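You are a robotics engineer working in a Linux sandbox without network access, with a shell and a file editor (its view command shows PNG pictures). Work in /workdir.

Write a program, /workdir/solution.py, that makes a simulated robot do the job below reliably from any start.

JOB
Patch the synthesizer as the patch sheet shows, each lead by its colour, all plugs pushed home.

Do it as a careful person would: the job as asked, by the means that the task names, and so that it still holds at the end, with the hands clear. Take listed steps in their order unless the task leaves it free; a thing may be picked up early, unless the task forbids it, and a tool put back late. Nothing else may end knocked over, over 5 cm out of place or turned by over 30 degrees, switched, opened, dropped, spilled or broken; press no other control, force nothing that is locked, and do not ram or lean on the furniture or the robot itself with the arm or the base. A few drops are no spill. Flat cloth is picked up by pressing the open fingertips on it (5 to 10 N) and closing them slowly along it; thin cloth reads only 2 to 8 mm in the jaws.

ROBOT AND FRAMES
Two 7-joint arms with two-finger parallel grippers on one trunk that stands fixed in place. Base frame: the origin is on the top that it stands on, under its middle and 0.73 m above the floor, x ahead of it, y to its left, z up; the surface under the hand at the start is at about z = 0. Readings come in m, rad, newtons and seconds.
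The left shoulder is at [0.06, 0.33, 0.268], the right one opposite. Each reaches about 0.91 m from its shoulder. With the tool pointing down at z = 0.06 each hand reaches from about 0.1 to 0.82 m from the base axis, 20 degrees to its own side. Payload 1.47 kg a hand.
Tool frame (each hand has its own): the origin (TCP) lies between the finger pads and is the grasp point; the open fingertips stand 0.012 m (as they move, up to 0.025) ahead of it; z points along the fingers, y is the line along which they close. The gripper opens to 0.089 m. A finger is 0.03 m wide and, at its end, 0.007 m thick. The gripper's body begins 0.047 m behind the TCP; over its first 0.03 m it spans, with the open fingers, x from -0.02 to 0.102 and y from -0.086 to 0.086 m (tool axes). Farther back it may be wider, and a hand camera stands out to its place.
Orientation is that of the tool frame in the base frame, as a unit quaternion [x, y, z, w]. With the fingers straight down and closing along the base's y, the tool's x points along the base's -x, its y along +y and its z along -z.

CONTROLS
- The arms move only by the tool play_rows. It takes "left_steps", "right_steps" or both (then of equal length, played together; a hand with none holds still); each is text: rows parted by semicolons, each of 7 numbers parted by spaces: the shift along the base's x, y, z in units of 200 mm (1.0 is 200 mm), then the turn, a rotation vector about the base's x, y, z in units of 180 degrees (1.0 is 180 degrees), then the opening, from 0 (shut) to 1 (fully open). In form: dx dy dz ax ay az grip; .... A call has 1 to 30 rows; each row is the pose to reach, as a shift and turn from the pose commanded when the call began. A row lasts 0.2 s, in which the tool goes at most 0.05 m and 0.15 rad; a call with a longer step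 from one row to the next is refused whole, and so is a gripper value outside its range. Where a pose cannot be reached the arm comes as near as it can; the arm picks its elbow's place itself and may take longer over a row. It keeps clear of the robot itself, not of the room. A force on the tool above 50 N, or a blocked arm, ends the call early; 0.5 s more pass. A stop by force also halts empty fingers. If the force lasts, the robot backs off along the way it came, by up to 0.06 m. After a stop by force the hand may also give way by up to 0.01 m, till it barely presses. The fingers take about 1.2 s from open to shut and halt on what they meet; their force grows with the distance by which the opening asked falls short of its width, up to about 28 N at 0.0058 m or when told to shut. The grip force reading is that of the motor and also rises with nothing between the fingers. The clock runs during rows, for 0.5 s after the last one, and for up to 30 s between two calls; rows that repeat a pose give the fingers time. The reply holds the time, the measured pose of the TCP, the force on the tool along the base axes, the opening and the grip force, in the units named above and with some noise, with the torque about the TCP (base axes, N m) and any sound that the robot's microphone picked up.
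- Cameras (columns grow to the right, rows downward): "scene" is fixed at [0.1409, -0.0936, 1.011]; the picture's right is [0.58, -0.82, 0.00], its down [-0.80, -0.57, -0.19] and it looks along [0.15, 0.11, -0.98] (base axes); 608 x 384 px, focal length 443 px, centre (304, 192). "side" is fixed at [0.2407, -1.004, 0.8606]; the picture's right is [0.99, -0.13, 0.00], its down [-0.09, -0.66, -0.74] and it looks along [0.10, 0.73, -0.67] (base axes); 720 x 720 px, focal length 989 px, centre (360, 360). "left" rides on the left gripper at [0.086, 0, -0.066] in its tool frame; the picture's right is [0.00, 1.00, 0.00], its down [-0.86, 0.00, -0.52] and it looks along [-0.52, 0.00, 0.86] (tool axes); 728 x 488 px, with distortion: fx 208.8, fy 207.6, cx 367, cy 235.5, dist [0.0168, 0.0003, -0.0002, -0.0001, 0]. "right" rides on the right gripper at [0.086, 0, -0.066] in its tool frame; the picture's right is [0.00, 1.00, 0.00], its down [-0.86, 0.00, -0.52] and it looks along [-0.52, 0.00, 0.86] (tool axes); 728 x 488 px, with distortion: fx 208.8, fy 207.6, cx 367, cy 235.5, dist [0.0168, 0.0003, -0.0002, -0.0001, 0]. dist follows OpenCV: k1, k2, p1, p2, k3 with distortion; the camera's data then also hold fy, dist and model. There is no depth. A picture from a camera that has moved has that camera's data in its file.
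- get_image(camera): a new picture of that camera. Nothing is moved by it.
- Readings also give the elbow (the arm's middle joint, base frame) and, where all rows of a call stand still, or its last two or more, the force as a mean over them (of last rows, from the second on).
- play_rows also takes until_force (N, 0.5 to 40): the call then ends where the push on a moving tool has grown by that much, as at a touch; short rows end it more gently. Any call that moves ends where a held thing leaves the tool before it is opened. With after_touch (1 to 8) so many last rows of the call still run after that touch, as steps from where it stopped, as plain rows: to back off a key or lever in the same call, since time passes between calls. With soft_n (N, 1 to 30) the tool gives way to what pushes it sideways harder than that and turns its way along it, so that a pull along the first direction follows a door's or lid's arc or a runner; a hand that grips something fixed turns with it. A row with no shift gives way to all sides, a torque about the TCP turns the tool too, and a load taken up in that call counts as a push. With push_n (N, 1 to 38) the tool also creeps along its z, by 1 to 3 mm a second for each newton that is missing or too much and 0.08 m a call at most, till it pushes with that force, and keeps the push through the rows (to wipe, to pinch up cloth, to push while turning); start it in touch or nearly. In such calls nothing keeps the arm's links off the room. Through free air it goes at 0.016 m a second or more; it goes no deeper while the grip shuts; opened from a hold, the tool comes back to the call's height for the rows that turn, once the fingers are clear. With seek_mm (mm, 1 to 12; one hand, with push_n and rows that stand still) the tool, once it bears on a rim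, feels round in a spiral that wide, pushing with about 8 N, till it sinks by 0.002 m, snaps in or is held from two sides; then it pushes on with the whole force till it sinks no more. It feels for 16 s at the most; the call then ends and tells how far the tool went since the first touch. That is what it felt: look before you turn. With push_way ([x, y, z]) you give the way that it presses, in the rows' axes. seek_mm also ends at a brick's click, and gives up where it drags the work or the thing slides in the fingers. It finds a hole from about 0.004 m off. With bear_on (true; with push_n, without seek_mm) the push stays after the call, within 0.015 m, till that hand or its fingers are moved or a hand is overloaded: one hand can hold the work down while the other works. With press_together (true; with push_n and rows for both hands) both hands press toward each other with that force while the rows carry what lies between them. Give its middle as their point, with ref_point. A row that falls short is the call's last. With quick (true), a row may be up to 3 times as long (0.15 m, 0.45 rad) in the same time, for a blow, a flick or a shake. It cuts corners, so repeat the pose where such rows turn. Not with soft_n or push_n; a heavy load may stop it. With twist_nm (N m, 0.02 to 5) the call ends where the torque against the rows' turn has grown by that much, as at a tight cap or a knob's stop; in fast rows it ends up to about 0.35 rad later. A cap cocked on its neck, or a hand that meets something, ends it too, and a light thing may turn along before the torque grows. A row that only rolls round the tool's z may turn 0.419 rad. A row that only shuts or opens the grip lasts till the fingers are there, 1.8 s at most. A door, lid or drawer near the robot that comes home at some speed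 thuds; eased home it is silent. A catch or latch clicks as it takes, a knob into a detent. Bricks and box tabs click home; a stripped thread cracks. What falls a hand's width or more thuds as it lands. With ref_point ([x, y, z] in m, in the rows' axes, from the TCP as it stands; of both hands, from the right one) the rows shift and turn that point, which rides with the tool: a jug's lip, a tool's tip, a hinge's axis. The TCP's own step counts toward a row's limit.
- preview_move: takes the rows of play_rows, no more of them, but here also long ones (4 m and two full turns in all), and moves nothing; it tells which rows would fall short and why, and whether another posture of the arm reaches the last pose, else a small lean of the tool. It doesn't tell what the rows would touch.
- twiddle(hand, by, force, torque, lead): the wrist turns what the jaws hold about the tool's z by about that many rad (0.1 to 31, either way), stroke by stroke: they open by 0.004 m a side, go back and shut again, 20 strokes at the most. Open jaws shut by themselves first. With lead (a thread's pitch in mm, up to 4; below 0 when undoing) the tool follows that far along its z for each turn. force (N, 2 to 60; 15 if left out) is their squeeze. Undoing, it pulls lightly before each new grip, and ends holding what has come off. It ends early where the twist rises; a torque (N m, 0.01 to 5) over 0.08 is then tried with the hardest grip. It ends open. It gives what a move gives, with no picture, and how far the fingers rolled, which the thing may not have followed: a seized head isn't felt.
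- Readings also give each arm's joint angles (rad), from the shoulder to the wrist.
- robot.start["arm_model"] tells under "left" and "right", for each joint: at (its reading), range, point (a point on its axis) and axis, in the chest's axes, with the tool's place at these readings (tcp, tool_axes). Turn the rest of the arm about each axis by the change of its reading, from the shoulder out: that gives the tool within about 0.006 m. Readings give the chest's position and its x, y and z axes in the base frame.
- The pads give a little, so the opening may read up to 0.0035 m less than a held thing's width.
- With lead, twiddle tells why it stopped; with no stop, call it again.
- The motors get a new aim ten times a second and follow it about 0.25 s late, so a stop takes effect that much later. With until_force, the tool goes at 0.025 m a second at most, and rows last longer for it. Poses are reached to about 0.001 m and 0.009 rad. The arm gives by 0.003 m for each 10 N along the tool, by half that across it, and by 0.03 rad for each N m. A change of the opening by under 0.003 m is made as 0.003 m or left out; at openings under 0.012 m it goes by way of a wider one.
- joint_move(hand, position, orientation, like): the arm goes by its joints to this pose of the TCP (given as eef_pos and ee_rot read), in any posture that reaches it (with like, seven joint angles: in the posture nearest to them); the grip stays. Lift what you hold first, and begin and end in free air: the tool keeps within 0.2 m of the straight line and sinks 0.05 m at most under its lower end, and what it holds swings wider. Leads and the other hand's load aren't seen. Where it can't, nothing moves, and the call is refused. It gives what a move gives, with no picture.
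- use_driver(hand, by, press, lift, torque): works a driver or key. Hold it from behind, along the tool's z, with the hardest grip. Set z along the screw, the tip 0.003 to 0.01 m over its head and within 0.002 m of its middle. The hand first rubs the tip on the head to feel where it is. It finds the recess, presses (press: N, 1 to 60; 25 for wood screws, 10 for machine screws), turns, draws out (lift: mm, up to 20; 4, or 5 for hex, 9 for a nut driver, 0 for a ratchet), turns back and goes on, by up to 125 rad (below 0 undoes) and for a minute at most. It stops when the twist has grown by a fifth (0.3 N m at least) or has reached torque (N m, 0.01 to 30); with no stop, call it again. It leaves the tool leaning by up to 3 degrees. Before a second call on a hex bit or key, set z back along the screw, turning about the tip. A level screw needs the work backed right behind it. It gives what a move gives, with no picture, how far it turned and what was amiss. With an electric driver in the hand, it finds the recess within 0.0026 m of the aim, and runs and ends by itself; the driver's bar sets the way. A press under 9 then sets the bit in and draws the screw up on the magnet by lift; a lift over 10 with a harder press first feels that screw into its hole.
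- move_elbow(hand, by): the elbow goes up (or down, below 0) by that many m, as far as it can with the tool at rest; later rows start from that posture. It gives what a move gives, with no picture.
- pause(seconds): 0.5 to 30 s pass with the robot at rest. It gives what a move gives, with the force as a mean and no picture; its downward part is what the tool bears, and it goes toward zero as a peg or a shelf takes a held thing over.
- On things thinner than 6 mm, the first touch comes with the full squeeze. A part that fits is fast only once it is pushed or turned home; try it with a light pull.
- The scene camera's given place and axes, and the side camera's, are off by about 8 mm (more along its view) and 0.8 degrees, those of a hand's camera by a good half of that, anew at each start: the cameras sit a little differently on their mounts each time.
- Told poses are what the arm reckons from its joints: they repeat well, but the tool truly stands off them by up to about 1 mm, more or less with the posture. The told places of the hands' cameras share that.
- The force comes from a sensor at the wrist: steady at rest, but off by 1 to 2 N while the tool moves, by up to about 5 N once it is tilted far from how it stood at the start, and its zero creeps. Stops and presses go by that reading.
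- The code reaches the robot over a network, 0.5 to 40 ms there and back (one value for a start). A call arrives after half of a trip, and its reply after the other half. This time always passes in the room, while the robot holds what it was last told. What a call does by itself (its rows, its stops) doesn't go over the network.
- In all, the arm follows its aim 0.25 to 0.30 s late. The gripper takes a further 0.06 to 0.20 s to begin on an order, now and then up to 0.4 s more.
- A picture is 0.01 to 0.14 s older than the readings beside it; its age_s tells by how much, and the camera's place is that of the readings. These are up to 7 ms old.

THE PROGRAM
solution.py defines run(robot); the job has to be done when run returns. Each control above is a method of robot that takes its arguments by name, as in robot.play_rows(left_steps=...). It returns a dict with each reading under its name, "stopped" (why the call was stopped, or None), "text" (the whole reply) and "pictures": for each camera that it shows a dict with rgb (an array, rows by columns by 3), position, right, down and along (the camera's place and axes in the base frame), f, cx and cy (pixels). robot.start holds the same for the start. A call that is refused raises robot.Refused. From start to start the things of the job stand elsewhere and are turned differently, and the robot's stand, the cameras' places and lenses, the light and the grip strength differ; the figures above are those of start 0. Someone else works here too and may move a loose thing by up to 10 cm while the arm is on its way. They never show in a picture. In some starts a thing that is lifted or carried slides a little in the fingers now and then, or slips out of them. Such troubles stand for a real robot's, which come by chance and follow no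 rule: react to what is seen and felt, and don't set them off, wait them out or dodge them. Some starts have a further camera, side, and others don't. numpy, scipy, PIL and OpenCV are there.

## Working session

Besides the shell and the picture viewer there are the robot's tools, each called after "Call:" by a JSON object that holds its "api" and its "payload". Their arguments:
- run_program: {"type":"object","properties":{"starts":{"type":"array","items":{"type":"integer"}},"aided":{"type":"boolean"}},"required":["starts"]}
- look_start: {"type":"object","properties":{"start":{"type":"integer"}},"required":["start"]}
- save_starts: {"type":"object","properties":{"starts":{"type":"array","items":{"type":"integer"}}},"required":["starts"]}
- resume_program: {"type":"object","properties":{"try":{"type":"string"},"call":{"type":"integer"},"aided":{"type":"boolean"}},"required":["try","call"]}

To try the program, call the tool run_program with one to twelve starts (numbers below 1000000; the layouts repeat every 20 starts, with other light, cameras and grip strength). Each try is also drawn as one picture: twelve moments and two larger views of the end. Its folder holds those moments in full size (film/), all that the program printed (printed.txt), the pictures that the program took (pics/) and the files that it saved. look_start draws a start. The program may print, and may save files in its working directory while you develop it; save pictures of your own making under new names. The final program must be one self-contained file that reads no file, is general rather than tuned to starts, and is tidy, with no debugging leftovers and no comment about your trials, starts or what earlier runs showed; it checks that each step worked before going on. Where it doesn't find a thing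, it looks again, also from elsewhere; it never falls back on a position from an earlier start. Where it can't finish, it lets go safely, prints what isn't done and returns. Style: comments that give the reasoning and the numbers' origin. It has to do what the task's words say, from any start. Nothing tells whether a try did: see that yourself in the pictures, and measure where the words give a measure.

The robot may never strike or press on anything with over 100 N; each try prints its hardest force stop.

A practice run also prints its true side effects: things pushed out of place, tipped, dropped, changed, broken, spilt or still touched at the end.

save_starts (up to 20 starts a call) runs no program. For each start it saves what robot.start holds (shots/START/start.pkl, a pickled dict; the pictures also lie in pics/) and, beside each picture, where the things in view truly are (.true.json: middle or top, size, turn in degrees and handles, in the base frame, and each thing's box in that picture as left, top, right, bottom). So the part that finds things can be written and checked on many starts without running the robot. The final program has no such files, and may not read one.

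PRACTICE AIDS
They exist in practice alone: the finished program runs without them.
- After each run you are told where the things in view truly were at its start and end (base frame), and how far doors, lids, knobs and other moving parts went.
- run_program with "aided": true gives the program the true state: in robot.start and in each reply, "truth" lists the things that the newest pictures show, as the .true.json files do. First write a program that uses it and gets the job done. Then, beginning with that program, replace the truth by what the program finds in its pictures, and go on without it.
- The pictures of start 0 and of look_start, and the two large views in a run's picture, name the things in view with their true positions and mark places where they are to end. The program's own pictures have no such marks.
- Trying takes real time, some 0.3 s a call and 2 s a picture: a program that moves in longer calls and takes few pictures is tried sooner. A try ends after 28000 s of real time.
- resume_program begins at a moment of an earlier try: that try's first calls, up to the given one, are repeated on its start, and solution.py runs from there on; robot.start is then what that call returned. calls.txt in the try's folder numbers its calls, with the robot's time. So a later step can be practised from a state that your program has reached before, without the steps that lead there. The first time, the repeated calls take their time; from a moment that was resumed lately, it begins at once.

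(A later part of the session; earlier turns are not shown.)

```bash
cd /workdir && sed -n 135,400p src/c_move.py
```

```text
    """The distance of each point from the gripper, at each tool pose."""
    local = (points - tools.at[:, None]) @ tools.axes
    return functools.reduce(np.minimum, (box_distance(local, box) for box in gripper_boxes(opening)))


class Arm:
    """An arm's kinematics, for many postures at once. The third joint is the spare one."""

    SIX, SEVEN = [0, 1, 3, 4, 5, 6], list(range(7))  # the joints without and with the spare one
    BENDS = np.linspace(-0.9, 0.9, 7)  # farther bends bring the shoulder near a singular posture
    # The arm's shape was carved from its silhouettes. Balls stand for the upper arm, the elbow (2),
    # the forearm's root (2) and tube (2), the wrist's side plate (2) and housing (2), and the hand.
    RADII = np.array([0.06, 0.055, 0.052, 0.052, 0.05, 0.05, 0.05, 0.048, 0.048, 0.048, 0.052,
                      0.055, 0.065, 0.04, 0.03])
    WRIST, FLANGE, PALM = 7, 11, 12  # their places among the balls
    BASE_RADIUS = 0.06
    # The side plates' rounded rims stand out past the balls: each one's hinge, its middle from
    # the wrist (along the forearm, along that hinge and across both), and its radius. The third
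    # gives 2 cm more to the middle of the elbow's plate, which passes closest by the doorpost.
    RIMS = ((3, (-0.3425, 0.097, -0.0775), 0.048), (3, (-0.26, 0.097, 0), 0.048),
            (3, (-0.30, 0.118, -0.04), 0.04), (5, (-0.075, 0.07, 0), 0.039), (5, (0, 0.073, 0), 0.039))
    ROUNDING = 0.015

    def __init__(self, start, name):
        model = start["arm_model"][name]
        chest = Pose(np.array(start["chest position"]), np.array(start["chest axes"]).T)
        self.told = np.array(model["at"])
        self.low, self.high = np.array(model["range"]).T
        self.high[3] = 2.98  # folded farther, the elbow brings the arm too near itself
        self.low[5] = 0.12   # nearly straight, the wrist may be flipped over by joint_move
        self.points = to_world(chest, model["point"])
        self.ways = unit(np.array(model["axis"]) @ chest.axes.T)
        self.tool = Pose(to_world(chest, model["tcp"]), Rotation.from_matrix(
            chest.axes @ np.array(model["tool_axes"]).T).as_matrix())
        self.crosses = np.array([np.cross(np.eye(3), way) for way in self.ways])
        self.sense = np.sign(self.ways[0, 2])  # one arm's rolling joints count the other way round
        self.side = 1 if name == "left" else -1

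    def forward(self, joints):
        """The tool poses, and a point on each joint's axis and its direction."""
        angles = (np.atleast_2d(joints) - self.told)[..., None, None]
        turns = (np.eye(3) + np.sin(angles) * self.crosses
                 + (1 - np.cos(angles)) * (self.crosses @ self.crosses))
        axes, shift = np.tile(np.eye(3), (len(turns), 1, 1)), np.zeros((len(turns), 3))
        points, ways = np.empty((2, len(turns), 7, 3))
        for i in range(7):
            points[:, i], ways[:, i] = axes @ self.points[i] + shift, axes @ self.ways[i]
            axes = axes @ turns[:, i]
            shift = points[:, i] - axes @ self.points[i]
        return Pose(axes @ self.tool.at + shift, axes @ self.tool.axes), points, ways

    def slack(self, joints):
        return np.minimum(joints - self.low, self.high - joints)

    def tool_at(self, joints):
        return Pose(*(part[0] for part in self.forward(joints)[0]))

    def jacobian(self, tools, points, ways, free=SIX):
        # Turns are weighted by 0.3 m, about the distance from the wrist to the fingertips.
        columns = np.concatenate([np.cross(ways, tools.at[:, None] - points), 0.3 * ways], axis=2)
        return columns[:, free].transpose(0, 2, 1)

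    def solve(self, goals, joints, free=SIX):
        """The postures that reach the goals, from these seeds; NaN where none is found."""
        joints = np.array(joints, float)
        for _ in range(20):
            tools, points, ways = self.forward(joints)
            x, z = tools.axes[..., 0], tools.axes[..., 2]
            roll = np.arctan2(np.sum(z * np.cross(x, goals.axes[..., 0]), axis=1),
                              np.sum(x * goals.axes[..., 0], axis=1))
            spin = np.cross(z, goals.axes[..., 2]) + z * roll[:, None]
            error = np.concatenate([goals.at - tools.at, 0.3 * spin], axis=1)
            there = np.abs(error).max(axis=1) < 1e-4
            if there.all():
                break
            jacobian = self.jacobian(tools, points, ways, free)
            across = jacobian.transpose(0, 2, 1)
            damped = across @ jacobian + 2e-5 * np.eye(len(free))
            step = np.linalg.solve(damped, across @ error[..., None])[..., 0]
            joints[:, free] += step / np.maximum(1, np.abs(step[:, :-1]).max(axis=1) / 0.4)[:, None]
        joints[~there] = np.nan
        return joints

    def bent(self, joints, bends):
        """Seeds for a posture's tool pose at other bends."""
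        seeds = np.tile(joints, (len(bends), 1))
        seeds[:, 0] += seeds[:, 2] - bends
        seeds[:, 2] = bends
        return seeds

    def postures(self, goals):
        """For each goal, the elbow-up posture at each bend."""
        goals = Pose(*(np.repeat(part, len(self.BENDS), axis=0) for part in goals))
        wrist = goals.at - 0.247 * goals.axes[..., 2] - self.points[0]
        seeds = np.tile([0, 0.1, 0, 2.2, 0, 1.0, 0], (len(wrist), 1))
        seeds[:, 2] = np.resize(self.BENDS, len(wrist))
        seeds[:, 0] = np.arctan2(wrist[:, 1], wrist[:, 0]) * self.sense - seeds[:, 2]
        joints = self.solve(goals, seeds)
        joints[:, [4, 6]] = (joints[:, [4, 6]] + np.pi) % (2 * np.pi) - np.pi
        return joints.reshape(-1, len(self.BENDS), 7)

    def wrist_lead(self, tools, points, ways):
        """How far the wrist is out in the direction that the shoulder faces. Under 0.1 m, near the
        shoulder's singular posture, joint_move may take quite another posture than the one asked."""
        return np.sum((points[:, 4] - points[:, 1]) * np.cross(ways[:, 1], Z), axis=1)

    def balls(self, tools, points, ways):
        elbow, wrist, forearm = points[:, 3], points[:, 4], self.sense * ways[:, 4]
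        hinge, wrist_hinge = ways[:, 3], ways[:, 5]
        root = wrist - 0.26 * forearm
        arm = [(points[:, 1] + elbow) / 2, elbow - 0.015 * hinge, elbow + 0.06 * hinge,
               root + 0.06 * hinge, root, root + 0.07 * forearm, root + 0.13 * forearm,
               wrist - 0.065 * forearm + 0.04 * wrist_hinge,
               wrist + 0.04 * wrist_hinge, wrist - 0.01 * wrist_hinge]
        hand = carry_points(tools, np.array([(0, 0, -0.24), (0, 0, -0.16), (0, 0, -0.07),
                                             (0, 0, -0.005), (0.09, 0, -0.09)]))
        return np.concatenate([np.stack(arm, axis=1), hand], axis=1)

    def rims(self, tools, points, ways):
        circle = np.array([turn(Y, angle) @ X for angle in range(0, 360, 45)])
        forearm, rims = self.sense * ways[:, 4], []
        for joint, middle, radius in self.RIMS:
            axes = np.stack([forearm, ways[:, joint], np.cross(forearm, ways[:, joint])], axis=-1)
            rims.append(carry_points(Pose(points[:, 4], axes), middle + (radius - self.ROUNDING) * circle))
        return np.concatenate(rims, axis=1)

    def base(self, tools, points, ways):
        """Balls round the shoulder, its side plate and its pedestal."""
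        shoulder, hinge = points[:, 1], ways[:, 1]
        return np.stack([shoulder + 0.01 * hinge, shoulder - 0.065 * hinge,
                         shoulder - 0.065 * hinge + 0.11 * self.sense * ways[:, 2],
                         shoulder - 0.11 * Z, shoulder - 0.2 * Z], axis=1)


class Hand:
    """Plans and makes one arm's moves. Long moves go by the joints, in short hops that have been
    checked, since the robot's own choice of elbow takes no heed of the room."""

    PARKED = np.array([0, -0.45, 0, 1.95, 0, 0.7, -2.3])  # at its own side, over the other's way

    def __init__(self, job, name):
        self.job, self.name, self.scene = job, name, job.scene
        self.arm, self.camera = Arm(job.reading, name), Camera()
        self.side = self.arm.side
        self.asked = self.width  # the opening last asked for
        self.held = None         # the plug in the fingers, in the tool frame
        self.span = 0.0          # the opening that was read on that plug
        self.parked, self.other = self.PARKED, None

    def read(self, what):
        return np.array(self.job.reading[f"{self.name}_{what}"])

    @property
    def pose(self):
        return Pose(self.read("eef_pos"), Rotation.from_quat(self.read("ee_rot")).as_matrix())

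    @property
    def joints(self):
        return self.read("joint angles")

    @property
    def width(self):
        return float(self.read("gripper_width"))

    @property
    def opening(self):
        return round(self.width, 3)

    @property
    def outline(self):
        """Points over the gripper and the plug that it holds, in the tool frame."""
        held = [] if self.held is None else [plug_points(self.held)]
        return np.concatenate([gripper_points(self.opening), *held])

    def wall_room(self, state):
        return np.hstack([self.scene.side_room(self.arm.balls(*state)) - Arm.RADII,
                          self.scene.side_room(self.arm.rims(*state)) - Arm.ROUNDING])

    def margins(self, joints, other=None):
        """For each posture, what is left of each thing that the arm needs, as a share of plenty.

        other: the other arm's posture for each, if it will not stand as it does now.
        """
        state = self.arm.forward(joints)
        beside = self.other.arm.forward(self.other.joints if other is None else other)
        balls, radii = self.arm.balls(*state), Arm.RADII
        apart = gaps(balls, self.other.arm.balls(*beside)) - radii[:, None] - radii
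        apart[:, Arm.PALM:, Arm.PALM:] = np.inf  # the grippers' outlines are checked instead
        own, others = (gaps(balls[:, Arm.WRIST:], base).min(axis=2) - radii[Arm.WRIST:] - Arm.BASE_RADIUS
                       for base in (self.arm.base(*state), self.other.arm.base(*beside)))
        work = (self.scene.room(balls) - radii)[:, :Arm.FLANGE]
        mast = np.linalg.norm(balls[..., :2], axis=-1) - radii
        agility = np.linalg.svd(self.arm.jacobian(*state), compute_uv=False)
        ahead = self.arm.wrist_lead(*state)[:, None]
        needs = ((self.wall_room(state), 0.012, 0.04), (work, 0.01, 0.05), (mast, 0.05, 0.09),
                 (own, 0.008, 0.04), (others, 0.028, 0.06), (apart.min(axis=2), 0.015, 0.055),
                 (self.arm.slack(joints), 0.03, 0.2), (agility, 0.015, 0.06), (ahead, 0.1, 0.16))
        return np.column_stack([(value.min(axis=1) - least) / (plenty - least)
                                for value, least, plenty in needs])

    def costs(self, joints, other=None, start=None):
        """How awkward each posture is; infinite where it is not allowed.

        From a start that is itself too tight, the arm may pass through others that are as tight.
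        """
        shape, joints = joints.shape[:-1], joints.reshape(-1, 7)
        valid = np.isfinite(joints).all(axis=1)
        joints = np.where(valid[:, None], joints, self.PARKED)
        margins = self.margins(joints, other)
        least = 0 if start is None else np.minimum(self.margins(start[None], other) - 0.25, 0)
        costs = 2 * np.sum(shortfall(margins, 1) ** 2, axis=1) + 0.3 * np.abs(joints[:, 2])
        return np.where(valid & (margins > least).all(axis=1), costs, np.inf).reshape(shape)

    def best_postures(self, goals, other=None):
        joints = self.arm.postures(goals)
        costs = self.costs(joints, other if other is None or len(other) == 1
                           else np.repeat(other, len(Arm.BENDS), axis=0))
        return joints[np.arange(len(joints)), costs.argmin(axis=1)], costs.min(axis=1)

    def route(self, poses, start, other=None):
        """The easiest unbroken run of postures from start through the poses, and its cost."""
        seeds, layers = self.arm.bent(start, Arm.BENDS), []
        for pose in poses:
            layers.append(self.arm.solve(pose, seeds))
            seeds = np.where(np.isfinite(layers[-1]), layers[-1], seeds)
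        costs = self.costs(np.array(layers), other, start)
        costs[:-1] /= len(poses)  # the last posture counts as much as all on the way
        before, totals, choices = start[None], np.zeros(1), []
        for layer, cost in zip(layers, costs):
            jump = np.nan_to_num(np.abs(layer[:, None] - before).max(axis=2), nan=9)
            options = totals + np.where(jump < 0.7, 0.5 * jump ** 2, np.inf)
            choices.append(options.argmin(axis=1))
            before, totals = layer, options.min(axis=1) + cost
        lane, path = totals.argmin(), []
        for layer, choice in zip(layers[::-1], choices[::-1]):
            path.append(layer[lane])
            lane = choice[lane]
        return np.array(path[::-1]), totals.min()

    def swing(self, start, end):
        """Postures straight between two, if they keep the hand clear of everything."""
        path = np.linspace(start, end, int(np.abs(end - start).max() / 0.1) + 2)[1:]
        tools = self.arm.forward(path)[0]
        cords = self.scene.cord_room(carry_points(tools, self.outline))
        apart = gripper_distances(tools, self.opening, to_world(self.other.pose, self.other.outline))
        clear = ((cords.min(axis=1) > 0) & (apart.min(axis=1) > 0.02)
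                 & (self.scene.hand_room(tools, self.opening) > 0.02))
        # Leaving a tight place is allowed, but not coming into another.
        if clear.argmax() < 4 and clear[clear.argmax():].all():
            return path if np.isfinite(self.costs(path, start=start)).all() else None
        return None

    def way_to(self, goal, tries=0):
        """Postures that lead to a goal: straight, by the parking place, or by random stops."""
        path = self.swing(self.joints, goal)
        if path is not None:
            return path
        stops = [self.parked, self.parked * (1, 1, 1, 1, 1, 1, 0)]
        for share in np.linspace(0.1, 0.7, tries):
            stray = RANDOM.normal(0, 0.25, 7) + RANDOM.normal(0, 0.3) * np.array([-1, 0, 1, 0, 0, 0, 0])
            stops.append(self.joints + share * (goal - self.joints) + stray)
        reached = [self.joints[None]]
        for stop in stops:
            nearest = np.argmin([np.abs(path[-1] - stop)[:6].max() for path in reached])
            for path in (reached[i] for i in sorted({0, nearest})):
                leg = self.swing(path[-1], stop)
```

```bash
cd /workdir && sed -n 1,420p src/d_job.py
```

```text
# -------------------------------------------------------------------------------- planning

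# How to take a plug: the kind of grip, the tool's pose and opening, the arm's posture, the plug in
# the tool, and how far the pads reach down past its axis.
Grip = namedtuple("Grip", "hand tool joints kind opening plug held depth cost")

# Where the tail of a held plug's mate is, and how far from it the held one's may go.
Leash = namedtuple("Leash", "at length")

# A kind of grip: its leans over the cord, its stations along the plug, the hand's turns, the
# openings to come down with, and the least and greatest opening once the fingers are closed.
Kind = namedtuple("Kind", "leans stations flips openings widths")
THICK, THIN = (0.012, 0.018), (0.002, 0.018)  # the barrel is 15 mm thick, the pin 6 and the cord 4
STEEP = Kind((-25, -12, 0, 12, 25), [-0.004], (0, 180), (0.030, 0.023, 0.020), THICK)
# Leaning far, the fingers' corner takes the rear of the barrel and the plug can go straight in.
LEANING = STEEP._replace(leans=(40, 45, 50, 55, 60), stations=[-0.010], flips=[0])
# A plug that is hemmed in is first drawn out: by its pin, by the cord at its tail, or by the two
# ends of its barrel, with the hand's flat side to what is in the way.
BY_PIN = STEEP._replace(stations=[0.036], openings=(0.023, 0.014), widths=THIN)
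BY_TAIL = BY_PIN._replace(stations=[-0.036])
BY_ENDS = Kind((-16, -8, 0, 8, 16), np.linspace(-0.015, 0.015, 9), (0, 180), [0.054], (0.03, 0.042))

HOVER = 0.015  # the plug's tip over the panel when a carry ends


def in_tool(tool, plug):
    """A plug as the closing fingers set it: in the plane midway between them."""
    return Plug(to_frame(tool, plug.centre) * (1, 0, 1), unit(plug.axis @ tool.axes * (1, 0, 1)))


def in_world(tool, held):
    return Plug(to_world(tool, held.centre), tool.axes @ held.axis)


def compose(frame, pose):
    return Pose(to_world(frame, pose.at), frame.axes @ pose.axes)


def backed(tool, by):
    return Pose(tool.at - by * tool.axes[:, 2], tool.axes)


def frame_of(plug):
    """A frame on a plug with x along it and y level."""
    level = np.cross(Z, plug.axis)
    y = unit(level) if np.linalg.norm(level) > 0.05 else Y
    x = unit(plug.axis - y * (plug.axis @ y))
    return Pose(plug.centre, np.column_stack([x, y, np.cross(x, y)]))


def find_grips(hand, plug, kind):
    """The grips of a kind that have room and that the arm can take."""
    scene, target, skews = hand.scene, plug, (0, -8, 8)
    height = plug.centre[2] - scene.ground(plug.centre[None])[0] - BARREL_RADIUS
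    rolls = (0, -4, 4) if height < 0.0035 else (0, -10, 10, -25, 25, -45, 45)
    if kind is BY_ENDS:
        if height > 0.008:
            return []
        # The fingers press the plug level, and are placed as if it lay crosswise.
        target = Plug(plug.centre - height * Z, frame_of(plug).axes[:, 1])
        rolls, skews = [0], (0, -8, 8, -16, 16)
    elif abs(plug.axis[2]) > 0.7:
        rolls = range(-180, 180, 20)
    frame, tools, costs, grips = frame_of(target), [], [], []
    for lean, station, flip, roll, skew in itertools.product(*kind[:3], rolls, skews):
        # A skewed hand swivels the plug into line as it closes.
        axes = frame.axes @ turn(Z, skew) @ turn(X, roll) @ turn(Y, 180 - lean) @ turn(Z, 180)
        # The plug's axis crosses the pads at this point, 12 mm above their lowest corner.
        x, slope = -0.0105 * np.clip(lean / 35, -1, 1), np.radians(abs(lean))
        cross = np.array([x, 0, 0.025 - (0.012 - (0.0155 - abs(x)) * np.sin(slope)) / np.cos(slope)])
        if kind is BY_ENDS:
            cross = 0.025 * Z  # the fingertips come to rest on the sleeve and the pin
        tools.append(Pose(target.centre + station * target.axis - axes @ cross, axes @ turn(Z, flip)))
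        costs.append(0.04 * abs(skew) + 0.01 * abs(roll) + 40 * abs(station) * (kind is BY_ENDS)
                     + 0.02 * abs(lean - (54 if kind is LEANING else 0)))
    tools = stack(tools)
    for narrowness, opening in enumerate(kind.openings):
        tips = carry_points(tools, gripper_points(opening)[:16])
        lift = np.maximum((scene.ground(tips, 0.004) + 0.001 - tips[..., 2]).max(axis=1), 0)
        depths = 0.012 - lift * frame.axes[2, 2]
        poses = Pose(tools.at + lift[:, None] * Z, tools.axes)
        fit = np.flatnonzero((depths > (0.0015 if kind.widths is THIN else 0.0042)) & (lift < 0.012))
        room = scene.hand_room(Pose(poses.at[fit], poses.axes[fit]), opening, plug)
        fit, room = fit[room > 0.003], room[room > 0.003]
        if not len(fit):
            continue
        joints, awkward = hand.best_postures(Pose(poses.at[fit], poses.axes[fit]), hand.other.parked[None])
        blind = behind_case(scene.synth, plug.centre + 0.008 * Z,
                            poses.at[fit] + poses.axes[fit] @ CAMERA.at)
        totals = (np.array(costs)[fit] + awkward + blind + 3 * shortfall(room, 0.009)
                  + 4 * shortfall(depths[fit], 0.007) + 0.5 * narrowness ** 2)
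        for tips in scene.failed_grips:
            off = np.linalg.norm(poses.at[fit] + 0.025 * poses.axes[fit, :, 2] - tips, axis=1)
            totals += 2 * (off < 0.015) + 1.5 * (off < 0.06)
        for i, posture, total in zip(fit, joints, totals):
            if np.isfinite(total):
                tool = Pose(poses.at[i], poses.axes[i])
                grips.append(Grip(hand, tool, posture, kind, opening, plug, in_tool(tool, target),
                                  depths[i], total))
    return grips


def plan_approach(hand, tool, joints):
    """The postures that go over the cords and straight down toward a pose, or None.

    They end 3 cm above it at least, and with the hand still higher than a seated plug.
    """
    near = raised(tool, max(OVER_PLUGS - to_world(tool, hand.outline)[:, 2].min(), 0.03))
    first = blend(tool, near)
    ascent, cost = hand.route(first + blend(near, raised(near, hand.headroom(near))), joints)
    way = hand.way_to(ascent[-1], 30) if np.isfinite(cost) else None
    return None if way is None else np.concatenate([way, ascent[len(first) - 1:-1][::-1]])


def upright(held, place, yaw):
    """The tool pose that stands a held plug upright with its tip at a place."""
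    tilt = np.degrees(np.arctan2(held.axis[0], held.axis[2]))
    axes = turn(Z, yaw) @ DOWN @ turn(Y, -tilt)
    return Pose(place - axes @ (held.centre + TIP * held.axis), axes)


def pushing_pose(place, yaw):
    """The tool pose with the fingertips on the shoulder of a plug that is home at a place."""
    return Pose(place + (COLLAR - SHOULDER + 0.025) * Z, turn(Z, yaw) @ DOWN)


def low_way(scene, start, goal, held, but=None):
    """Poses that take a held plug from one tool pose to another, and the cost of their detour.

    The way is kept as low as there is room for, if need be by a bow toward the robot, as a high
    way would hoist the lead's other plug.
    """
    lifts, ways = np.arange(0, 0.24, 0.015), []
    straight = blend(start, goal, held.centre)
    heights = np.array([to_world(pose, held.centre)[2] for pose in straight])
    stems = np.concatenate([scene.plug_obstacles(but), scene.cord_stems()])
    for bow in (0, 0.03, 0.06):
        poses = [Pose(pose.at - bow * np.sin(np.pi * (i + 1) / len(straight)) * X, pose.axes)
                 for i, pose in enumerate(straight)]
        tools = stack([raised(pose, lift) for pose in poses for lift in lifts])
        plug = carry_points(tools, plug_points(held))
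        apart = np.linalg.norm(plug[:, ::3, None] - stems, axis=-1).min(axis=(1, 2), initial=np.inf)
        bent = gripper_distances(tools, 0.015, scene.cord_stems()).min(axis=1, initial=np.inf)
        room = np.min([scene.hand_room(tools, 0.015, but), scene.room(plug).min(axis=1) - 0.005,
                       apart - 0.01, bent + 0.005], axis=0).reshape(len(poses), -1)
        # Near its end the way needs no more room than the end itself has.
        needed = np.minimum(0.018, room[-1, 0] - 0.002 + 0.004 * np.arange(len(poses))[::-1])
        tight = room < needed[:, None]
        least = np.where(tight.any(axis=1), len(lifts) - tight[:, ::-1].argmax(axis=1), 0) * 0.015
        wanted = heights + np.maximum(least, np.append(least[1:], 0))
        # Go up once and down once.
        wanted = np.minimum(np.maximum.accumulate(wanted), np.maximum.accumulate(wanted[::-1])[::-1])
        marks = [start, raised(start, max(wanted[0] - heights[0], 0.025)),
                 *(raised(pose, max(lift, 0.025 - 0.008 * i))
                   if i < 4 else raised(pose, lift)
                   for i, (pose, lift) in enumerate(zip(poses, wanted - heights))), goal]
        ways.append((through(marks), 20 * (wanted.max() - heights[-1]) + 8 * bow))
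    return min(ways, key=lambda way: way[1])


def high_way(scene, start, goal, held, leash):
    """The like, but straight up, over the loops as far as the lead's length allows, and down."""
    tail, marks = held.centre + TAIL * held.axis, []
    outline = np.concatenate([gripper_points(0.015), plug_points(held)])
    for pose in (start, *blend(start, goal, tail)):
        away, lowest = to_world(pose, tail) - leash.at, to_world(pose, outline)[:, 2].min()
        spare = np.sqrt(max(leash.length ** 2 - away[0] ** 2 - away[1] ** 2, 0)) - away[2]
        marks.append(raised(pose, np.clip(spare, OVER_CORDS - lowest, scene.ceiling - lowest)))
    return through([start, *marks, goal]), 0


def plan_carry(hand, start, joints, held, jack, leash=None, but=None):
    """The best way from a tool pose to the hover over a jack: its cost, its poses and the hand's
    yaw at its end. It is the high way if a leash is given, and else the low one."""
    scene, place, yaws = hand.scene, hand.scene.jack(jack), np.arange(-180, 180, 10)
    tools = stack([upright(held, place + (COLLAR - TIP) * Z, yaw) for yaw in yaws])
    room = scene.hand_room(tools, 0.027, but)
    bent = shortfall(gripper_distances(tools, 0.027, scene.cord_stems()), 0.02).sum(axis=1)
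    over_panel = scene.ground(carry_points(tools, CAMERA.at[None]))[:, 0] > BOARD_Z
    postures, costs = hand.best_postures(tools, hand.other.parked[None])
    costs += (3 * shortfall(room, 0.01) + 0.1 * bent + 0.5 * over_panel
              + 0.3 * np.nan_to_num(np.abs(postures[:, 6] - joints[6])))
    costs[room < 0.003] = np.inf
    plans = [(np.inf, None, None)]
    for i in np.argsort(costs)[:14]:
        if costs[i] < plans[-1][0] and len(plans) < 3:
            goal = upright(held, place + HOVER * Z, yaws[i])
            poses, cost = (high_way(scene, start, goal, held, leash) if leash else
                           low_way(scene, start, goal, held, but))
            leaving = [] if leash else blend(goal, raised(goal, hand.headroom(goal)))
            cost += costs[i] + hand.route(poses + leaving, joints)[1]
            if cost < plans[-1][0]:
                plans.append((cost, poses, yaws[i]))
    return plans[-1]


def along_plug(held):
    """In the holder's frame, its pose with the fingers along the barrel, 13 mm short of the collar."""
    axes = np.column_stack([np.cross(Y, held.axis), Y, held.axis])
    return Pose(held.centre + (0.0055 - 0.025) * held.axis, axes)


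def vice_poses(held):
    """In the holder's frame, the other hand's poses on the pin, 8 mm clear of the collar.

    It closes at right angles to the holder, so its pads set the plug in just that plane in which
    it can slide between the holder's.
    """
    return [Pose(held.centre + 0.042 * held.axis - 0.014 * z,
                 np.column_stack([held.axis, np.cross(z, held.axis), z])) for z in (Y, -Y)]


def plan_meetings(holder, leash):
    """The holder's pose, the other hand's posture some way short of a vice pose, and which that is.

    The plug and the other hand form a V over the cords. The best meeting comes first.
    """
    scene, held, along = holder.scene, holder.held, along_plug(holder.held)
    tools, vices, choices, costs = [], [], [], []
    for choice, vice in enumerate(vice_poses(held)):
        down, across = unit(held.axis + vice.axes[:, 2]), unit(held.axis - vice.axes[:, 2])
        own = np.column_stack([across, np.cross(down, across), down])
        points = np.concatenate([holder.outline, to_world(vice, gripper_points(0.04))]) - held.centre
        for bearing, tilt, lean in itertools.product(range(50, 131, 20), (-15, 0, 15), range(-40, 41, 20)):
            axes = turn(Z, holder.side * bearing) @ turn(Y, tilt) @ turn(X, lean) @ DOWN @ own.T
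            if axes[2, 2] > -0.25:
                continue
            for x, y in itertools.product((0.29, 0.36), (-0.08, 0, 0.08)):
                place = np.array([x, scene.synth.at[1] + y, 0])
                tail = place + TAIL * axes @ held.axis - leash.at
                spare = np.sqrt(max(leash.length ** 2 - tail[0] ** 2 - tail[1] ** 2, 0)) - tail[2]
                drop = -(points @ axes[2]).min()
                place[2] = np.clip(spare, OVER_CORDS + drop, scene.ceiling + drop)
                sunk = scene.ceiling + drop - place[2]
                tools.append(Pose(place - axes @ held.centre, axes))
                vices.append(backed(compose(tools[-1], vice), max(0.08, 0.02 + 1.7 * sunk)))
                choices.append(choice)
                costs.append(4 * np.linalg.norm(place - leash.at) + 40 * sunk)
    before, awkward = holder.best_postures(stack(tools))
    costs = costs + awkward + 0.3 * np.nan_to_num(np.abs(before - holder.joints).max(axis=1))
    fit = np.argsort(costs)[:min(200, np.isfinite(costs).sum())]
    if not len(fit):
        return []
    after, later = holder.best_postures(stack([compose(tools[i], along) for i in fit]))
    helping, also = holder.other.best_postures(stack([vices[i] for i in fit]), before[fit])
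    totals = costs[fit] + later + also + np.nan_to_num(np.abs(after - before[fit]).max(axis=1)) ** 2 / 4
    return [(tools[fit[k]], helping[k], choices[fit[k]])
            for k in np.argsort(totals)[:30] if np.isfinite(totals[k])]


# --------------------------------------------------------------------------------- the job

class Job:
    def __init__(self, robot):
        self.robot, self.reading, self.scene = robot, robot.start, Scene()
        self.left, self.right = self.hands = Hand(self, "left"), Hand(self, "right")
        self.left.other, self.right.other = self.right, self.left
        self.patch = {}
        self.leash = LEASH      # shortened whenever the lead in hand tugs
        self.stalled = set()    # the jacks whose plugs stopped short of home when last pushed
        self.proud = []         # those, and the jacks whose plugs were seen not to be home
        self.felt_home = set()  # the jacks whose plugs a second push has found or brought home
        self.doubtful = False   # whether a plug that was put in may have come out again
        self.last_seen = {}     # colour: where to look first for its loose plugs

    def call(self, control, **arguments):
        try:
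            self.reading = getattr(self.robot, control)(**arguments)
        except self.robot.Refused as refusal:
            raise Refusal(f"the robot refused a move: {refusal}") from None
        if heard(self.reading, "pop"):  # the sound of a plug being pulled from its seat
            self.doubtful = True
            self.felt_home.clear()
        if "leant on" in self.reading["text"]:
            print("An arm has touched something.")

    def hand_for(self, point):
        return self.left if point[1] > 0 else self.right

    def free_jacks(self):
        return [jack for jack in JACKS if jack not in self.scene.seated]

    def pose_hand(self, hand, at, axes):
        joints, cost = hand.best_postures(stack([Pose(np.asarray(at), axes)]))
        if not np.isfinite(cost[0]):
            raise Trouble(f"the {hand.name} hand cannot get there")
        hand.travel(joints[0])

    # ---- finding things

    def find_synth(self):
        """Find the panel, from where the hands are or else from other places."""
        views = [hand.look() for hand in self.hands]
        for hand in self.hands:
            hand.grip(0.03)
        spots = iter(itertools.product((0.36, 0.28, 0.46), (0.12, -0.12, 0.25, -0.25)))
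        while True:
            score, synth = max((find_panel(view, list(JACKS)) for view in views), key=lambda e: e[0])
            if score > 0.66:
                break
            spot = next(spots, None)
            if spot is None:
                raise Trouble("the synthesizer is nowhere to be seen")
            hand = self.hand_for(spot)
            self.pose_hand(hand, (*spot, 0.27), turn(Z, 20 * hand.side) @ DOWN)
            views = [hand.look()]
        self.scene.synth = synth
        self.place_wall()

    def place_wall(self):
        self.scene.doorpost = np.maximum(self.scene.synth.at + DOORPOST, (-np.inf, NEAREST_WALL, 0))
        for hand in self.hands:
            hand.choose_parking()

    def calibrate(self):
        """Fit both cameras' mounts, from views of the panel with the hand turned and tilted, and
        with the panel to either side, which tells a turned camera from a turned panel."""
        sightings = []
        middle = to_world(self.scene.synth, (-0.035, 0, PANEL_Z))
        for hand in self.hands:
            hand.other.park()
            for yaw, pitch, roll, aside in ((0, 0, 0, -0.6), (0, 0, 0, 0), (0, 0, 0, 0.6),
                                            (-20, 10, -20, 0), (20, -30, 0, 0), (60, -10, 0, 0)):
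                axes = turn(Z, hand.side * yaw) @ turn(Y, pitch) @ turn(X, hand.side * roll) @ DOWN
                eye = middle - 0.217 * axes @ CAMERA.axes @ (hand.side * aside, -0.35, 1)
                try:
                    self.pose_hand(hand, eye - axes @ CAMERA.at, axes)
                except Trouble:
                    continue
                view = hand.look()
                self.follow_synth(view, 0.012)
                sightings.append((view, find_rings(view, self.scene.synth, JACKS, 0.014)))
        self.scene.synth, misfit = fit_panel(sightings, self.scene.synth,
                                             [hand.camera for hand in self.hands])
        for hand in self.hands:
            views = [view for view, rings in sightings if view.camera is hand.camera and len(rings) > 7]
            if len(views) < 3 or misfit > 0.6:
                raise Trouble("the cameras could not be calibrated")
            balance_white(views[0], self.scene.synth)
        self.place_wall()

    def follow_synth(self, view, reach=0.006):
        """Check the synthesizer's place in a view, and follow it if it has been moved.

        Gives True if it is found, False if it is missed, and None if the view cannot tell.
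        """
        scene, synth, free = self.scene, self.scene.synth, self.free_jacks()
        slants = {jack: angle_between(view.at - scene.jack(jack), Z) for jack in free}
        jacks = [jack for jack in free if view.shows(scene.jack(jack)) and slants[jack] < 60]
        rings = find_rings(view, synth, jacks, reach)
        if len(rings) > max(len(jacks) / 3, 1):
            # From a low angle, a small error in height would pass for a shift.
            rings = {jack: pixel for jack, pixel in rings.items() if slants[jack] < 50}
        elif sum(not view.lead_hides(scene.jack(jack), RING[1]) for jack in jacks) < 3:
            return None
        else:
            # The jacks repeat every 5 cm, so only a view of nearly all tells a new place.
            synth = find_panel(view, free)[1]
            seen, rings = len(rings), find_rings(view, synth, free, 0.008)
            if len(rings) < max(len(free) - 2, seen + 2, 3):
                return None if seen else False
        if len(rings) > 2:
            synth, spots = fit_panel([(view, rings)], synth)[0], [JACKS[jack] for jack in rings]
            # One view alone may put it 3 mm off.
            if np.linalg.norm(to_world(synth, spots) - to_world(scene.synth, spots), axis=1).mean() > 0.0035:
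                scene.synth = synth
        return True

    def refind_synth(self):
        """Look down on the panel from several places, until its jacks are made out. If cords hide
        most of them, it is enough that the views do not speak against its place."""
        misses = 0
        for bearing, height in ((180, 80), (-120, 65), (120, 65), (180, 55), (-60, 70), (60, 70)):
            way = turn(Z, bearing) @ turn(Y, -height) @ X
            hand = self.left if 0 < bearing < 180 else self.right
            hand.other.park()
            found = self.follow_synth(hand.look_at(self.scene.synth.at + PANEL_Z * Z, 0.36,
                                                   lambda ways: angle_between(ways, way) / 10))
            if found:
                return
            misses += found is False
        if misses > 2:
            raise Trouble("the synthesizer's jacks cannot be made out")

    def find_patch(self):
        """Read the sheet, from in front of it and, if that fails, from other places."""
        for x, y, z, pitch in ((0.13, 0, 0.38, -28), (0.08, 0.1, 0.38, -33), (0.08, -0.1, 0.38, -33),
                               (0.15, 0, 0.42, -20), (0.02, 0, 0.36, -38)):
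            at = to_world(self.scene.synth, (x, y, z))
            hand = self.left if y > 0 else self.right
            try:
                hand.other.park()
                self.pose_hand(hand, at, self.scene.synth.axes @ turn(Y, pitch) @ DOWN)
                self.scene.sheet, self.patch = read_sheet(hand.look(), self.scene.synth)
                return
            except Trouble as trouble:
                print(f"Reading the sheet: {trouble}.")
        raise Trouble("the patch sheet could not be read")

    def may_be_loose(self, points):
        """Where a loose plug can be: not in the case, the sheet or a jack."""
        scene = self.scene
        low = points[:, 2:] < 0.02  # a plug on the board may be seen some 4 mm too low
        free = (scene.room(points + 0.003 * low * Z) > 0.003) & (points[:, 2] < 0.15)
        # The sheet's coloured marks would pass for plugs, were places close before it allowed.
        free &= ((scene.room(points + 0.02 * X) > 0) | (points[:, 0] < scene.synth.at[0] + 0.1)
                 | (points[:, 2] < 0.025))
        for jack in scene.seated:
            free &= segment_distance(points, scene.jack(jack), scene.jack(jack) + 0.04 * Z) > 0.013
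        return free

    def look_round(self, hand, target, count=2):
        """Views of a place from well apart, from the open side of it."""
        outward = unit((target - self.scene.synth.at) * (1, 1, 0) + 0.4 * Z)
        views = []
        for _ in range(count):
            def dislike(ways):
                return angle_between(ways, outward) / 40 + sum(
                    4 * shortfall(angle_between(ways, view.at - target), 40) for view in views)
            views.append(hand.look_at(target, 0.27, dislike))
```

```bash
cd /workdir && sed -n 420,760p src/d_job.py
```

```text
            views.append(hand.look_at(target, 0.27, dislike))
        return views

    def loose_plugs(self, views, colour):
        """The loose plugs of a lead that these views show."""
        scene, count = self.scene, len(self.missing(colour))
        spots = thick_spots(views, colour, self.may_be_loose)
        plugs = find_plugs(views, colour, scene.synth, spots, self.may_be_loose)[:count]
        for spot in spots[:3]:
            height = scene.ground(spot[None])[0] + BARREL_RADIUS
            if len(plugs) < count == 2 and spot[2] < height + 0.025:
                pair = find_pair(views, colour, scene.synth, np.append(spot[:2], height))
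                if pair and self.may_be_loose(np.array([plug.centre for plug in pair])).all():
                    plugs = pair
        return [self.settled(plug) for plug in plugs]

    def survey(self):
        """Note where each lead's plugs lie."""
        for hand in self.hands:
            views = self.look_round(hand, to_world(self.scene.synth, (-0.09, hand.side * 0.26, 0.016)))
            for colour in self.patch:
                plugs = self.loose_plugs(views, colour)
                if len(plugs) > len(self.scene.loose.get(colour, ())):
                    self.scene.loose[colour], self.last_seen[colour] = plugs, plugs[0].centre
            hand.park()

    def find_loose(self, colour):
        """Look for a lead's loose plugs where they last were, then all round the synthesizer."""
        scene = self.scene
        spots = [to_world(scene.synth, spot) for spot in
                 ((-0.05, 0.25, 0.016), (-0.05, -0.25, 0.016), (-0.16, 0, 0.016), (0, 0, 0.075),
                  (0.14, 0.15, 0.016), (0.14, -0.15, 0.016))]
        if colour in self.last_seen:
            first = self.last_seen[colour]
            spots = [first] + sorted(spots, key=lambda spot: np.linalg.norm(spot - first))
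        for spot in spots:
            hand = self.hand_for(spot)
            try:
                hand.other.park()
                views = self.look_round(hand, spot, 3)
            except Trouble as trouble:
                print(f"Looking for the {colour} lead: {trouble}.")
                continue
            for other in self.patch:
                near = [plug for plug in scene.loose.get(other, ())
                        if np.linalg.norm(plug.centre - spot) < 0.2]
                if self.missing(other) and (near or other == colour):
                    plugs = scene.loose[other] = self.loose_plugs(views, other)
                    if plugs:
                        self.last_seen[other] = plugs[0].centre
            if scene.loose.get(colour):
                return scene.loose[colour]
        raise Trouble(f"no loose {colour} plug is to be seen")

    def settled(self, plug):
        """A plug that is seen lying flat, within the error of seeing, is taken to do so; and
        none lies lower than that."""
        height = self.scene.ground(plug.centre[None])[0] + BARREL_RADIUS
        if plug.centre[2] < height + 0.003 and abs(plug.axis[2]) < 0.07:
            return Plug(np.append(plug.centre[:2], height), unit(plug.axis * (1, 1, 0)))
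        return Plug(np.maximum(plug.centre, (-np.inf, -np.inf, height)), plug.axis)

    # ---- handling a plug

    def grips_on(self, plugs, kind):
        """Both hands' grips on these plugs, best first; a hand rather keeps to its own side."""
        grips = [grip._replace(cost=grip.cost + 1.5 * (hand is not self.hand_for(plug.centre)))
                 for hand in self.hands for plug in plugs for grip in find_grips(hand, plug, kind)]
        return sorted(grips, key=lambda grip: grip.cost)

    def choose_grip(self, plugs):
        """The best grip on one of these plugs, and the way to it."""
        grips = []
        for kind, extra, enough in ((LEANING, 0, 0), (STEEP, 0, 5), (BY_PIN, 4, 5), (BY_ENDS, 4, 6),
                                    (BY_TAIL, 5, np.inf)):
            grips += [grip._replace(cost=grip.cost + extra) for grip in self.grips_on(plugs, kind)]
            grips.sort(key=lambda grip: grip.cost)
            tried = []
            while grips and grips[0].cost < enough and len(tried) < 60:
                grip = grips.pop(0)
                # Where one grip has no way to it, those with much the same posture have none.
                if not any(np.abs(grip.joints - joints).max() < 0.15 for joints in tried):
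                    path = plan_approach(*grip[:3])
                    if path is not None:
                        return grip, path
                    tried.append(grip.joints)
        raise Trouble("a plug lies where no grip has room")

    def choose_direct(self, plugs, jacks):
        """The best grip, way to it and jack for taking a plug straight to a jack, or None."""
        scene, kinds, options = self.scene, {}, []
        for grip in self.grips_on(plugs, LEANING):
            # Of the many like grips, try a few that differ in the wrist's turn or in their lean.
            found = kinds.setdefault((grip.hand, id(grip.plug)), set())
            kind = (grip.joints[6] > 0, round(grip.held.axis[0], 1))
            path = None if kind in found or len(found) == 3 else plan_approach(*grip[:3])
            if path is None:
                continue
            found.add(kind)
            outlying = np.linalg.norm(grip.plug.centre - scene.synth.at)
            for jack in jacks:
                # The lead's other plug should be left in the open, not dragged to the case.
                drag = max(np.linalg.norm(other.centre - scene.jack(jack)) * (other is not grip.plug)
                           for other in plugs)
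                options.append((grip.cost + 30 * max(drag - 0.3, 0) + 60 * outlying, grip, path, jack))
        least, best = np.inf, None
        for cost, grip, path, jack in sorted(options, key=lambda option: option[0]):
            if cost + 2 < least:  # hardly any carry costs less than 2
                cost += plan_carry(*grip[:3], grip.held, jack, but=grip.plug)[0]
                if cost < least:
                    least, best = cost, (grip, path, jack)
        return best

    def take(self, grip, path, colour):
        """Come down over a plug, make sure of it from close by, and close on it."""
        hand, scene, plug, tool = grip.hand, self.scene, grip.plug, grip.tool
        if abs(hand.width - grip.opening) > 0.002:
            hand.grip(grip.opening)
        scene.failed_grips.append(to_world(tool, 0.025 * Z))  # struck off once it has served
        hand.follow(path, 0.005)
        if not hand.creep(blend(hand.pose, raised(tool, 0.03)), touch=4, step=0.004):
            raise Trouble("something is in the hand's way")
        mates = [other for other in scene.loose[colour] if other is not plug]
        seen, matches = fit_plug([hand.look()], colour, scene.synth, plug, *mates)
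        if matches[0, 0] > 0.35 and (matches[0, 1] < 0.42 or angle_between(seen.axis, plug.axis) > 15
                                     or np.linalg.norm(seen.centre - plug.centre) > 0.007):
            scene.failed_grips.pop()
            raise Trouble(f"the {colour} plug is not where it was")
        # Feel for the ground, which the fingertips are to clear by a millimetre.
        if hand.slide(raised(tool, 0.02), step=0.002, touch=3) or hand.feel_down(0.0235):
            hand.slide(raised(hand.pose, 0.0008))
        if hand.pose.at[2] - tool.at[2] > max(grip.depth - 0.0015, 0.0015):
            raise Trouble("something lies under the fingers")
        free = hand.read("wrist_force")
        hand.close_on(in_world(tool, grip.held), grip.kind.widths)
        # Closing may press the fingertips on the ground or wedge the plug against something. The
        # hand gives way to that now, or its easing off would later pass for a tug.
        for _ in range(2):
            push = np.maximum(hand.read("wrist_force") - free, (-np.inf, -np.inf, 0))
            if np.linalg.norm(push) > 1.8:
                hand.slide(Pose(hand.pose.at + 0.003 * unit(push), hand.pose.axes), step=0.001, touch=6)
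        scene.loose[colour] = mates

    def draw_out(self, hand, colour, plug):
        """Lay a plug that has just been gripped down near by, where it has room all round."""
        scene, start, leash = self.scene, hand.pose, self.leash_of(colour)
        if scene.ground(plug.centre[None])[0] > BOARD_Z:
            self.let_go(hand, colour)
            return

        def room(shifts):
            points = (plug_points(plug) + shifts[:, None]) * (1, 1, 0)
            return box_distance(to_frame(scene.synth, points), CASE).min(axis=1)

        shifts = np.array([length * turn(Z, bearing) @ X for length in (0.05, 0.08, 0.11)
                           for bearing in range(0, 360, 15)])
        points = (plug_points(plug) + shifts[:, None]) * (1, 1, 0)
        apart = np.linalg.norm(points[:, :, None] - scene.plug_obstacles() * (1, 1, 0), axis=-1)
        stretch = np.linalg.norm(plug.centre + shifts - leash.at, axis=1) - (leash.length - 0.03)
        # It is to end clear of the case and of other plugs, and not to scrape along the case.
        costs = (3 * shortfall(room(shifts), 0.06) + 6 * shortfall(room(0.02 * unit(shifts)), 0.018)
                 + 3 * shortfall(apart.min(axis=(1, 2), initial=1), 0.04)
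                 + 5 * np.linalg.norm(shifts, axis=1) + 30 * np.maximum(stretch, 0)
                 + (np.ptp(scene.ground(points), axis=1) > 0))
        least, best = np.inf, None
        for i in np.argsort(costs):
            end = Pose(start.at + shifts[i] + 0.022 * Z, start.axes)
            poses = through([start, raised(start, 0.022), end])
            if costs[i] < least and scene.hand_room(stack(poses), hand.opening).min() > 0.002:
                ascent = blend(end, raised(end, hand.headroom(end)))
                cost = costs[i] + hand.route(poses + ascent, hand.joints)[1] / 2
                if cost < least:
                    least, best = cost, poses
        if best:
            self.carry(hand, best, back=1)
        shift = (hand.pose.at - start.at) * (1, 1, 0)
        self.last_seen[colour] = plug.centre + shift
        hand.feel_down(0.035)
        hand.grip(hand.width + 0.014)
        hand.rise()
        if np.linalg.norm(shift) < 0.02:
            raise Trouble(f"the {colour} plug could not be drawn out")

    def leash_of(self, colour):
        """The leash on a held plug, from its mate in a jack or lying loose."""
        scene = self.scene
        ends = [scene.jack(jack) + (COLLAR - TAIL) * Z for jack, own in scene.seated.items() if own == colour]
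        ends += [plug.centre for plug in scene.loose[colour]]
        return Leash(ends[0] if ends else self.last_seen[colour], self.leash)

    def carry(self, hand, poses, back=3):
        """Take the held plug through the poses, and tell whether it got there without a tug."""
        if hand.creep(poses, back=back):
            return True
        print("A cord has tugged at the hand.")
        self.leash -= 0.035
        if self.leash < LEASH - 0.15:
            raise Trouble("the cord is caught")
        return False

    def carry_to_any(self, hand, colour, goals):
        """Take the held plug the high way to the first goal that can be reached; gives its index."""
        for i, goal in enumerate(goals):
            poses = high_way(self.scene, hand.pose, goal, hand.held, self.leash_of(colour))[0]
            if np.isfinite(hand.route(poses, hand.joints)[1]):
                return i if self.carry(hand, poses) else None
        raise Trouble(f"the {hand.name} arm finds no way for the plug")

    def regrip(self, hand, colour):
        """While the other hand holds the pin like a vice, swing the fingers in line with the plug."""
        vice = hand.other
        vice.grip(0.04)
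        for skip in range(0, 24, 4):
            meetings = plan_meetings(hand, self.leash_of(colour))[skip:]
            i = self.carry_to_any(hand, colour, [meeting[0] for meeting in meetings])
            if i is None:
                continue
            _, waiting, choice = meetings[i]
            on_pin = compose(hand.pose, vice_poses(hand.held)[choice])
            closing, cost = vice.route(blend(vice.arm.tool_at(waiting), on_pin), waiting)
            swing = blend(hand.pose, compose(hand.pose, along_plug(hand.held)), hand.held.centre)
            if np.isfinite(cost) and np.isfinite(hand.route(swing, hand.joints, closing[-1:])[1]):
                path = vice.way_to(waiting, 60)
                if path is not None:
                    break
        else:
            raise Trouble("the hands find no place to meet")
        vice.follow(path)
        vice.glide(backed(on_pin, 0.03))
        if vice.slide(on_pin, step=0.005, touch=6):
            raise Trouble("something is in the other hand's way")
        vice.close_on(in_world(hand.pose, hand.held), THIN)
        plug = in_world(vice.pose, vice.held)
        along, pivot = compose(hand.pose, along_plug(in_tool(hand.pose, plug))), hand.held.centre
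        hand.grip(0.026)
        hand.glide(along, pivot)
        hand.slide(along)
        hand.close_on(plug, THICK)
        vice.grip(0.03)
        vice.glide(backed(vice.pose, 0.07))
        vice.park()

    def bring(self, hand, colour, jack, low):
        """Carry the held plug to the hover over a jack; gives the hand's yaw there."""
        scene = self.scene
        for _ in range(6):
            leash, synth = None if low else self.leash_of(colour), scene.synth
            _, poses, yaw = plan_carry(hand, hand.pose, hand.joints, hand.held, jack, leash)
            if poses is None and not low:
                break
            # A loop that has caught on the low way comes off if all of that way is retraced.
            if poses is not None and self.carry(hand, poses, len(poses) if low else 3):
                if self.follow_synth(hand.look()) is False:
                    raise Trouble("the synthesizer is not where it was")
                if np.linalg.norm(scene.jack(jack) - to_world(synth, JACKS[jack])) < 0.008:
                    return yaw
            low = False
        raise Trouble("the arm cannot carry the plug to its jack")

    def find_hole(self, hand, jack, yaw):
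        """Feel for a jack with the plug's tip, and tell whether it went in.

        The plug may have tilted between the pads, which the hand's camera cannot see, so the tip
        is tried mostly along that line. It only taps, as rubbing would tilt the plug further.
        """
        place, axes = self.scene.jack(jack), turn(Z, yaw)
        taps = itertools.product(np.linspace(-0.012, 0.012, 11), (0, 0.002, -0.002), [0.004])
        for tap in sorted(taps, key=lambda tap: np.hypot(tap[0], 2.5 * tap[1]))[:21]:
            hand.slide(upright(hand.held, place + axes @ tap, yaw), step=0.004, touch=4)
            # With 8 N, the jack's chamfer draws in a tip that is up to 1.5 mm off.
            hand.feel_down(0.0135, step=0.0006, touch=8)
            depth = place[2] + TIP - in_world(hand.pose, hand.held).centre[2]
            if depth > 0.0055:  # beside a jack's ring, the tip sinks by 3 mm
                if abs(tap[0]) > 0.003:
                    # With its tip held, the plug turns upright as the hand goes back over it.
                    hand.slide(Pose(hand.pose.at - tap[0] * axes[:, 0], hand.pose.axes),
                               step=0.001, touch=5)
                return True
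            hand.slide(raised(hand.pose, 0.004 + max(depth, 0)))
        return False

    def insert(self, hand, colour, jack, low):
        """Put the held plug into a jack. If the tip misses it, the plug is set anew in the grip."""
        yaw = self.bring(hand, colour, jack, low)
        if not self.find_hole(hand, jack, yaw):
            print(f"The {colour} plug did not find its jack.")
            self.regrip(hand, colour)
            yaw = self.bring(hand, colour, jack, low=False)
            if not self.find_hole(hand, jack, yaw):
                raise Trouble(f"the {colour} plug does not find its jack")
        # A light push takes the pin 19 mm down to the jack's spring, and a firm one past it.
        for force in (9, 22):
            snapped = hand.press(force, 5, seek_mm=2.5)
            hand.check(touch=True)
            if snapped:
                break
            off = in_world(hand.pose, hand.held).centre - self.scene.jack(jack)
            # The plug may sit up to 8 mm lower in the fingers than it is reckoned to.
            if off[2] > TIP - 0.009 or np.linalg.norm(off[:2]) > 0.005:
                hand.hop(raised(hand.pose, 0.005), hand.joints)
                raise Trouble(f"the {colour} plug does not go in")
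        self.scene.seated[jack] = colour
        hand.grip(0.026)
        if not snapped:
            self.push_home(hand, jack, yaw)
        self.leave(hand, colour)

    def push_home(self, hand, jack, yaw):
        """Push a standing plug by its shoulder, with the fingers half closed on either side.
        Tells whether it was heard to snap or felt to be home."""
        home = pushing_pose(self.scene.jack(jack), yaw)
        for force in (30, 38):
            hand.glide(raised(home, 0.022), 0.025 * Z)
            hand.slide(raised(home, 0.022))
            hand.grip(0.0105)
            # The hand runs the faster the more force is missing, so the push is built up in steps.
            snapped = any(hand.press(share * force, 10, soft_n=3) for share in (0.25, 0.7, 1))
            proud = hand.pose.at[2] - home.at[2]
            hand.grip(0.026)
            if snapped or abs(proud) < 0.003:
                self.stalled.discard(jack)
                return True
        self.stalled.add(jack)
        self.doubtful = True
        return False

    def leave(self, hand, colour):
        """Take the fingers off a seated plug and up, without pulling at a cord.

        A cord that runs round a finger catches on the pad's upper edge, so the hand first steps
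        away from the side on which the cord passes.
        """
        hand.hop(raised(hand.pose, 0.008), hand.joints)
        hand.grip(0.036)
        view, start = hand.look(), hand.pose
        fingers = [(0.0155, side * (0.023 + 0.2 * max(-0.01 - z, 0)), z)
                   for side in (-1, 1) for z in np.arange(-0.06, 0.012, 0.001)]
        in_front = view.lookup(view.mask(colour), to_world(start, fingers)).max() > 0.5
        away = unit(start.axes[:, 0] * (1, 1, 0)) * (-1 if in_front else 1)
        hand.slide(Pose(start.at + 0.035 * away + 0.012 * Z, start.axes), touch=3)
        hand.rise()
```

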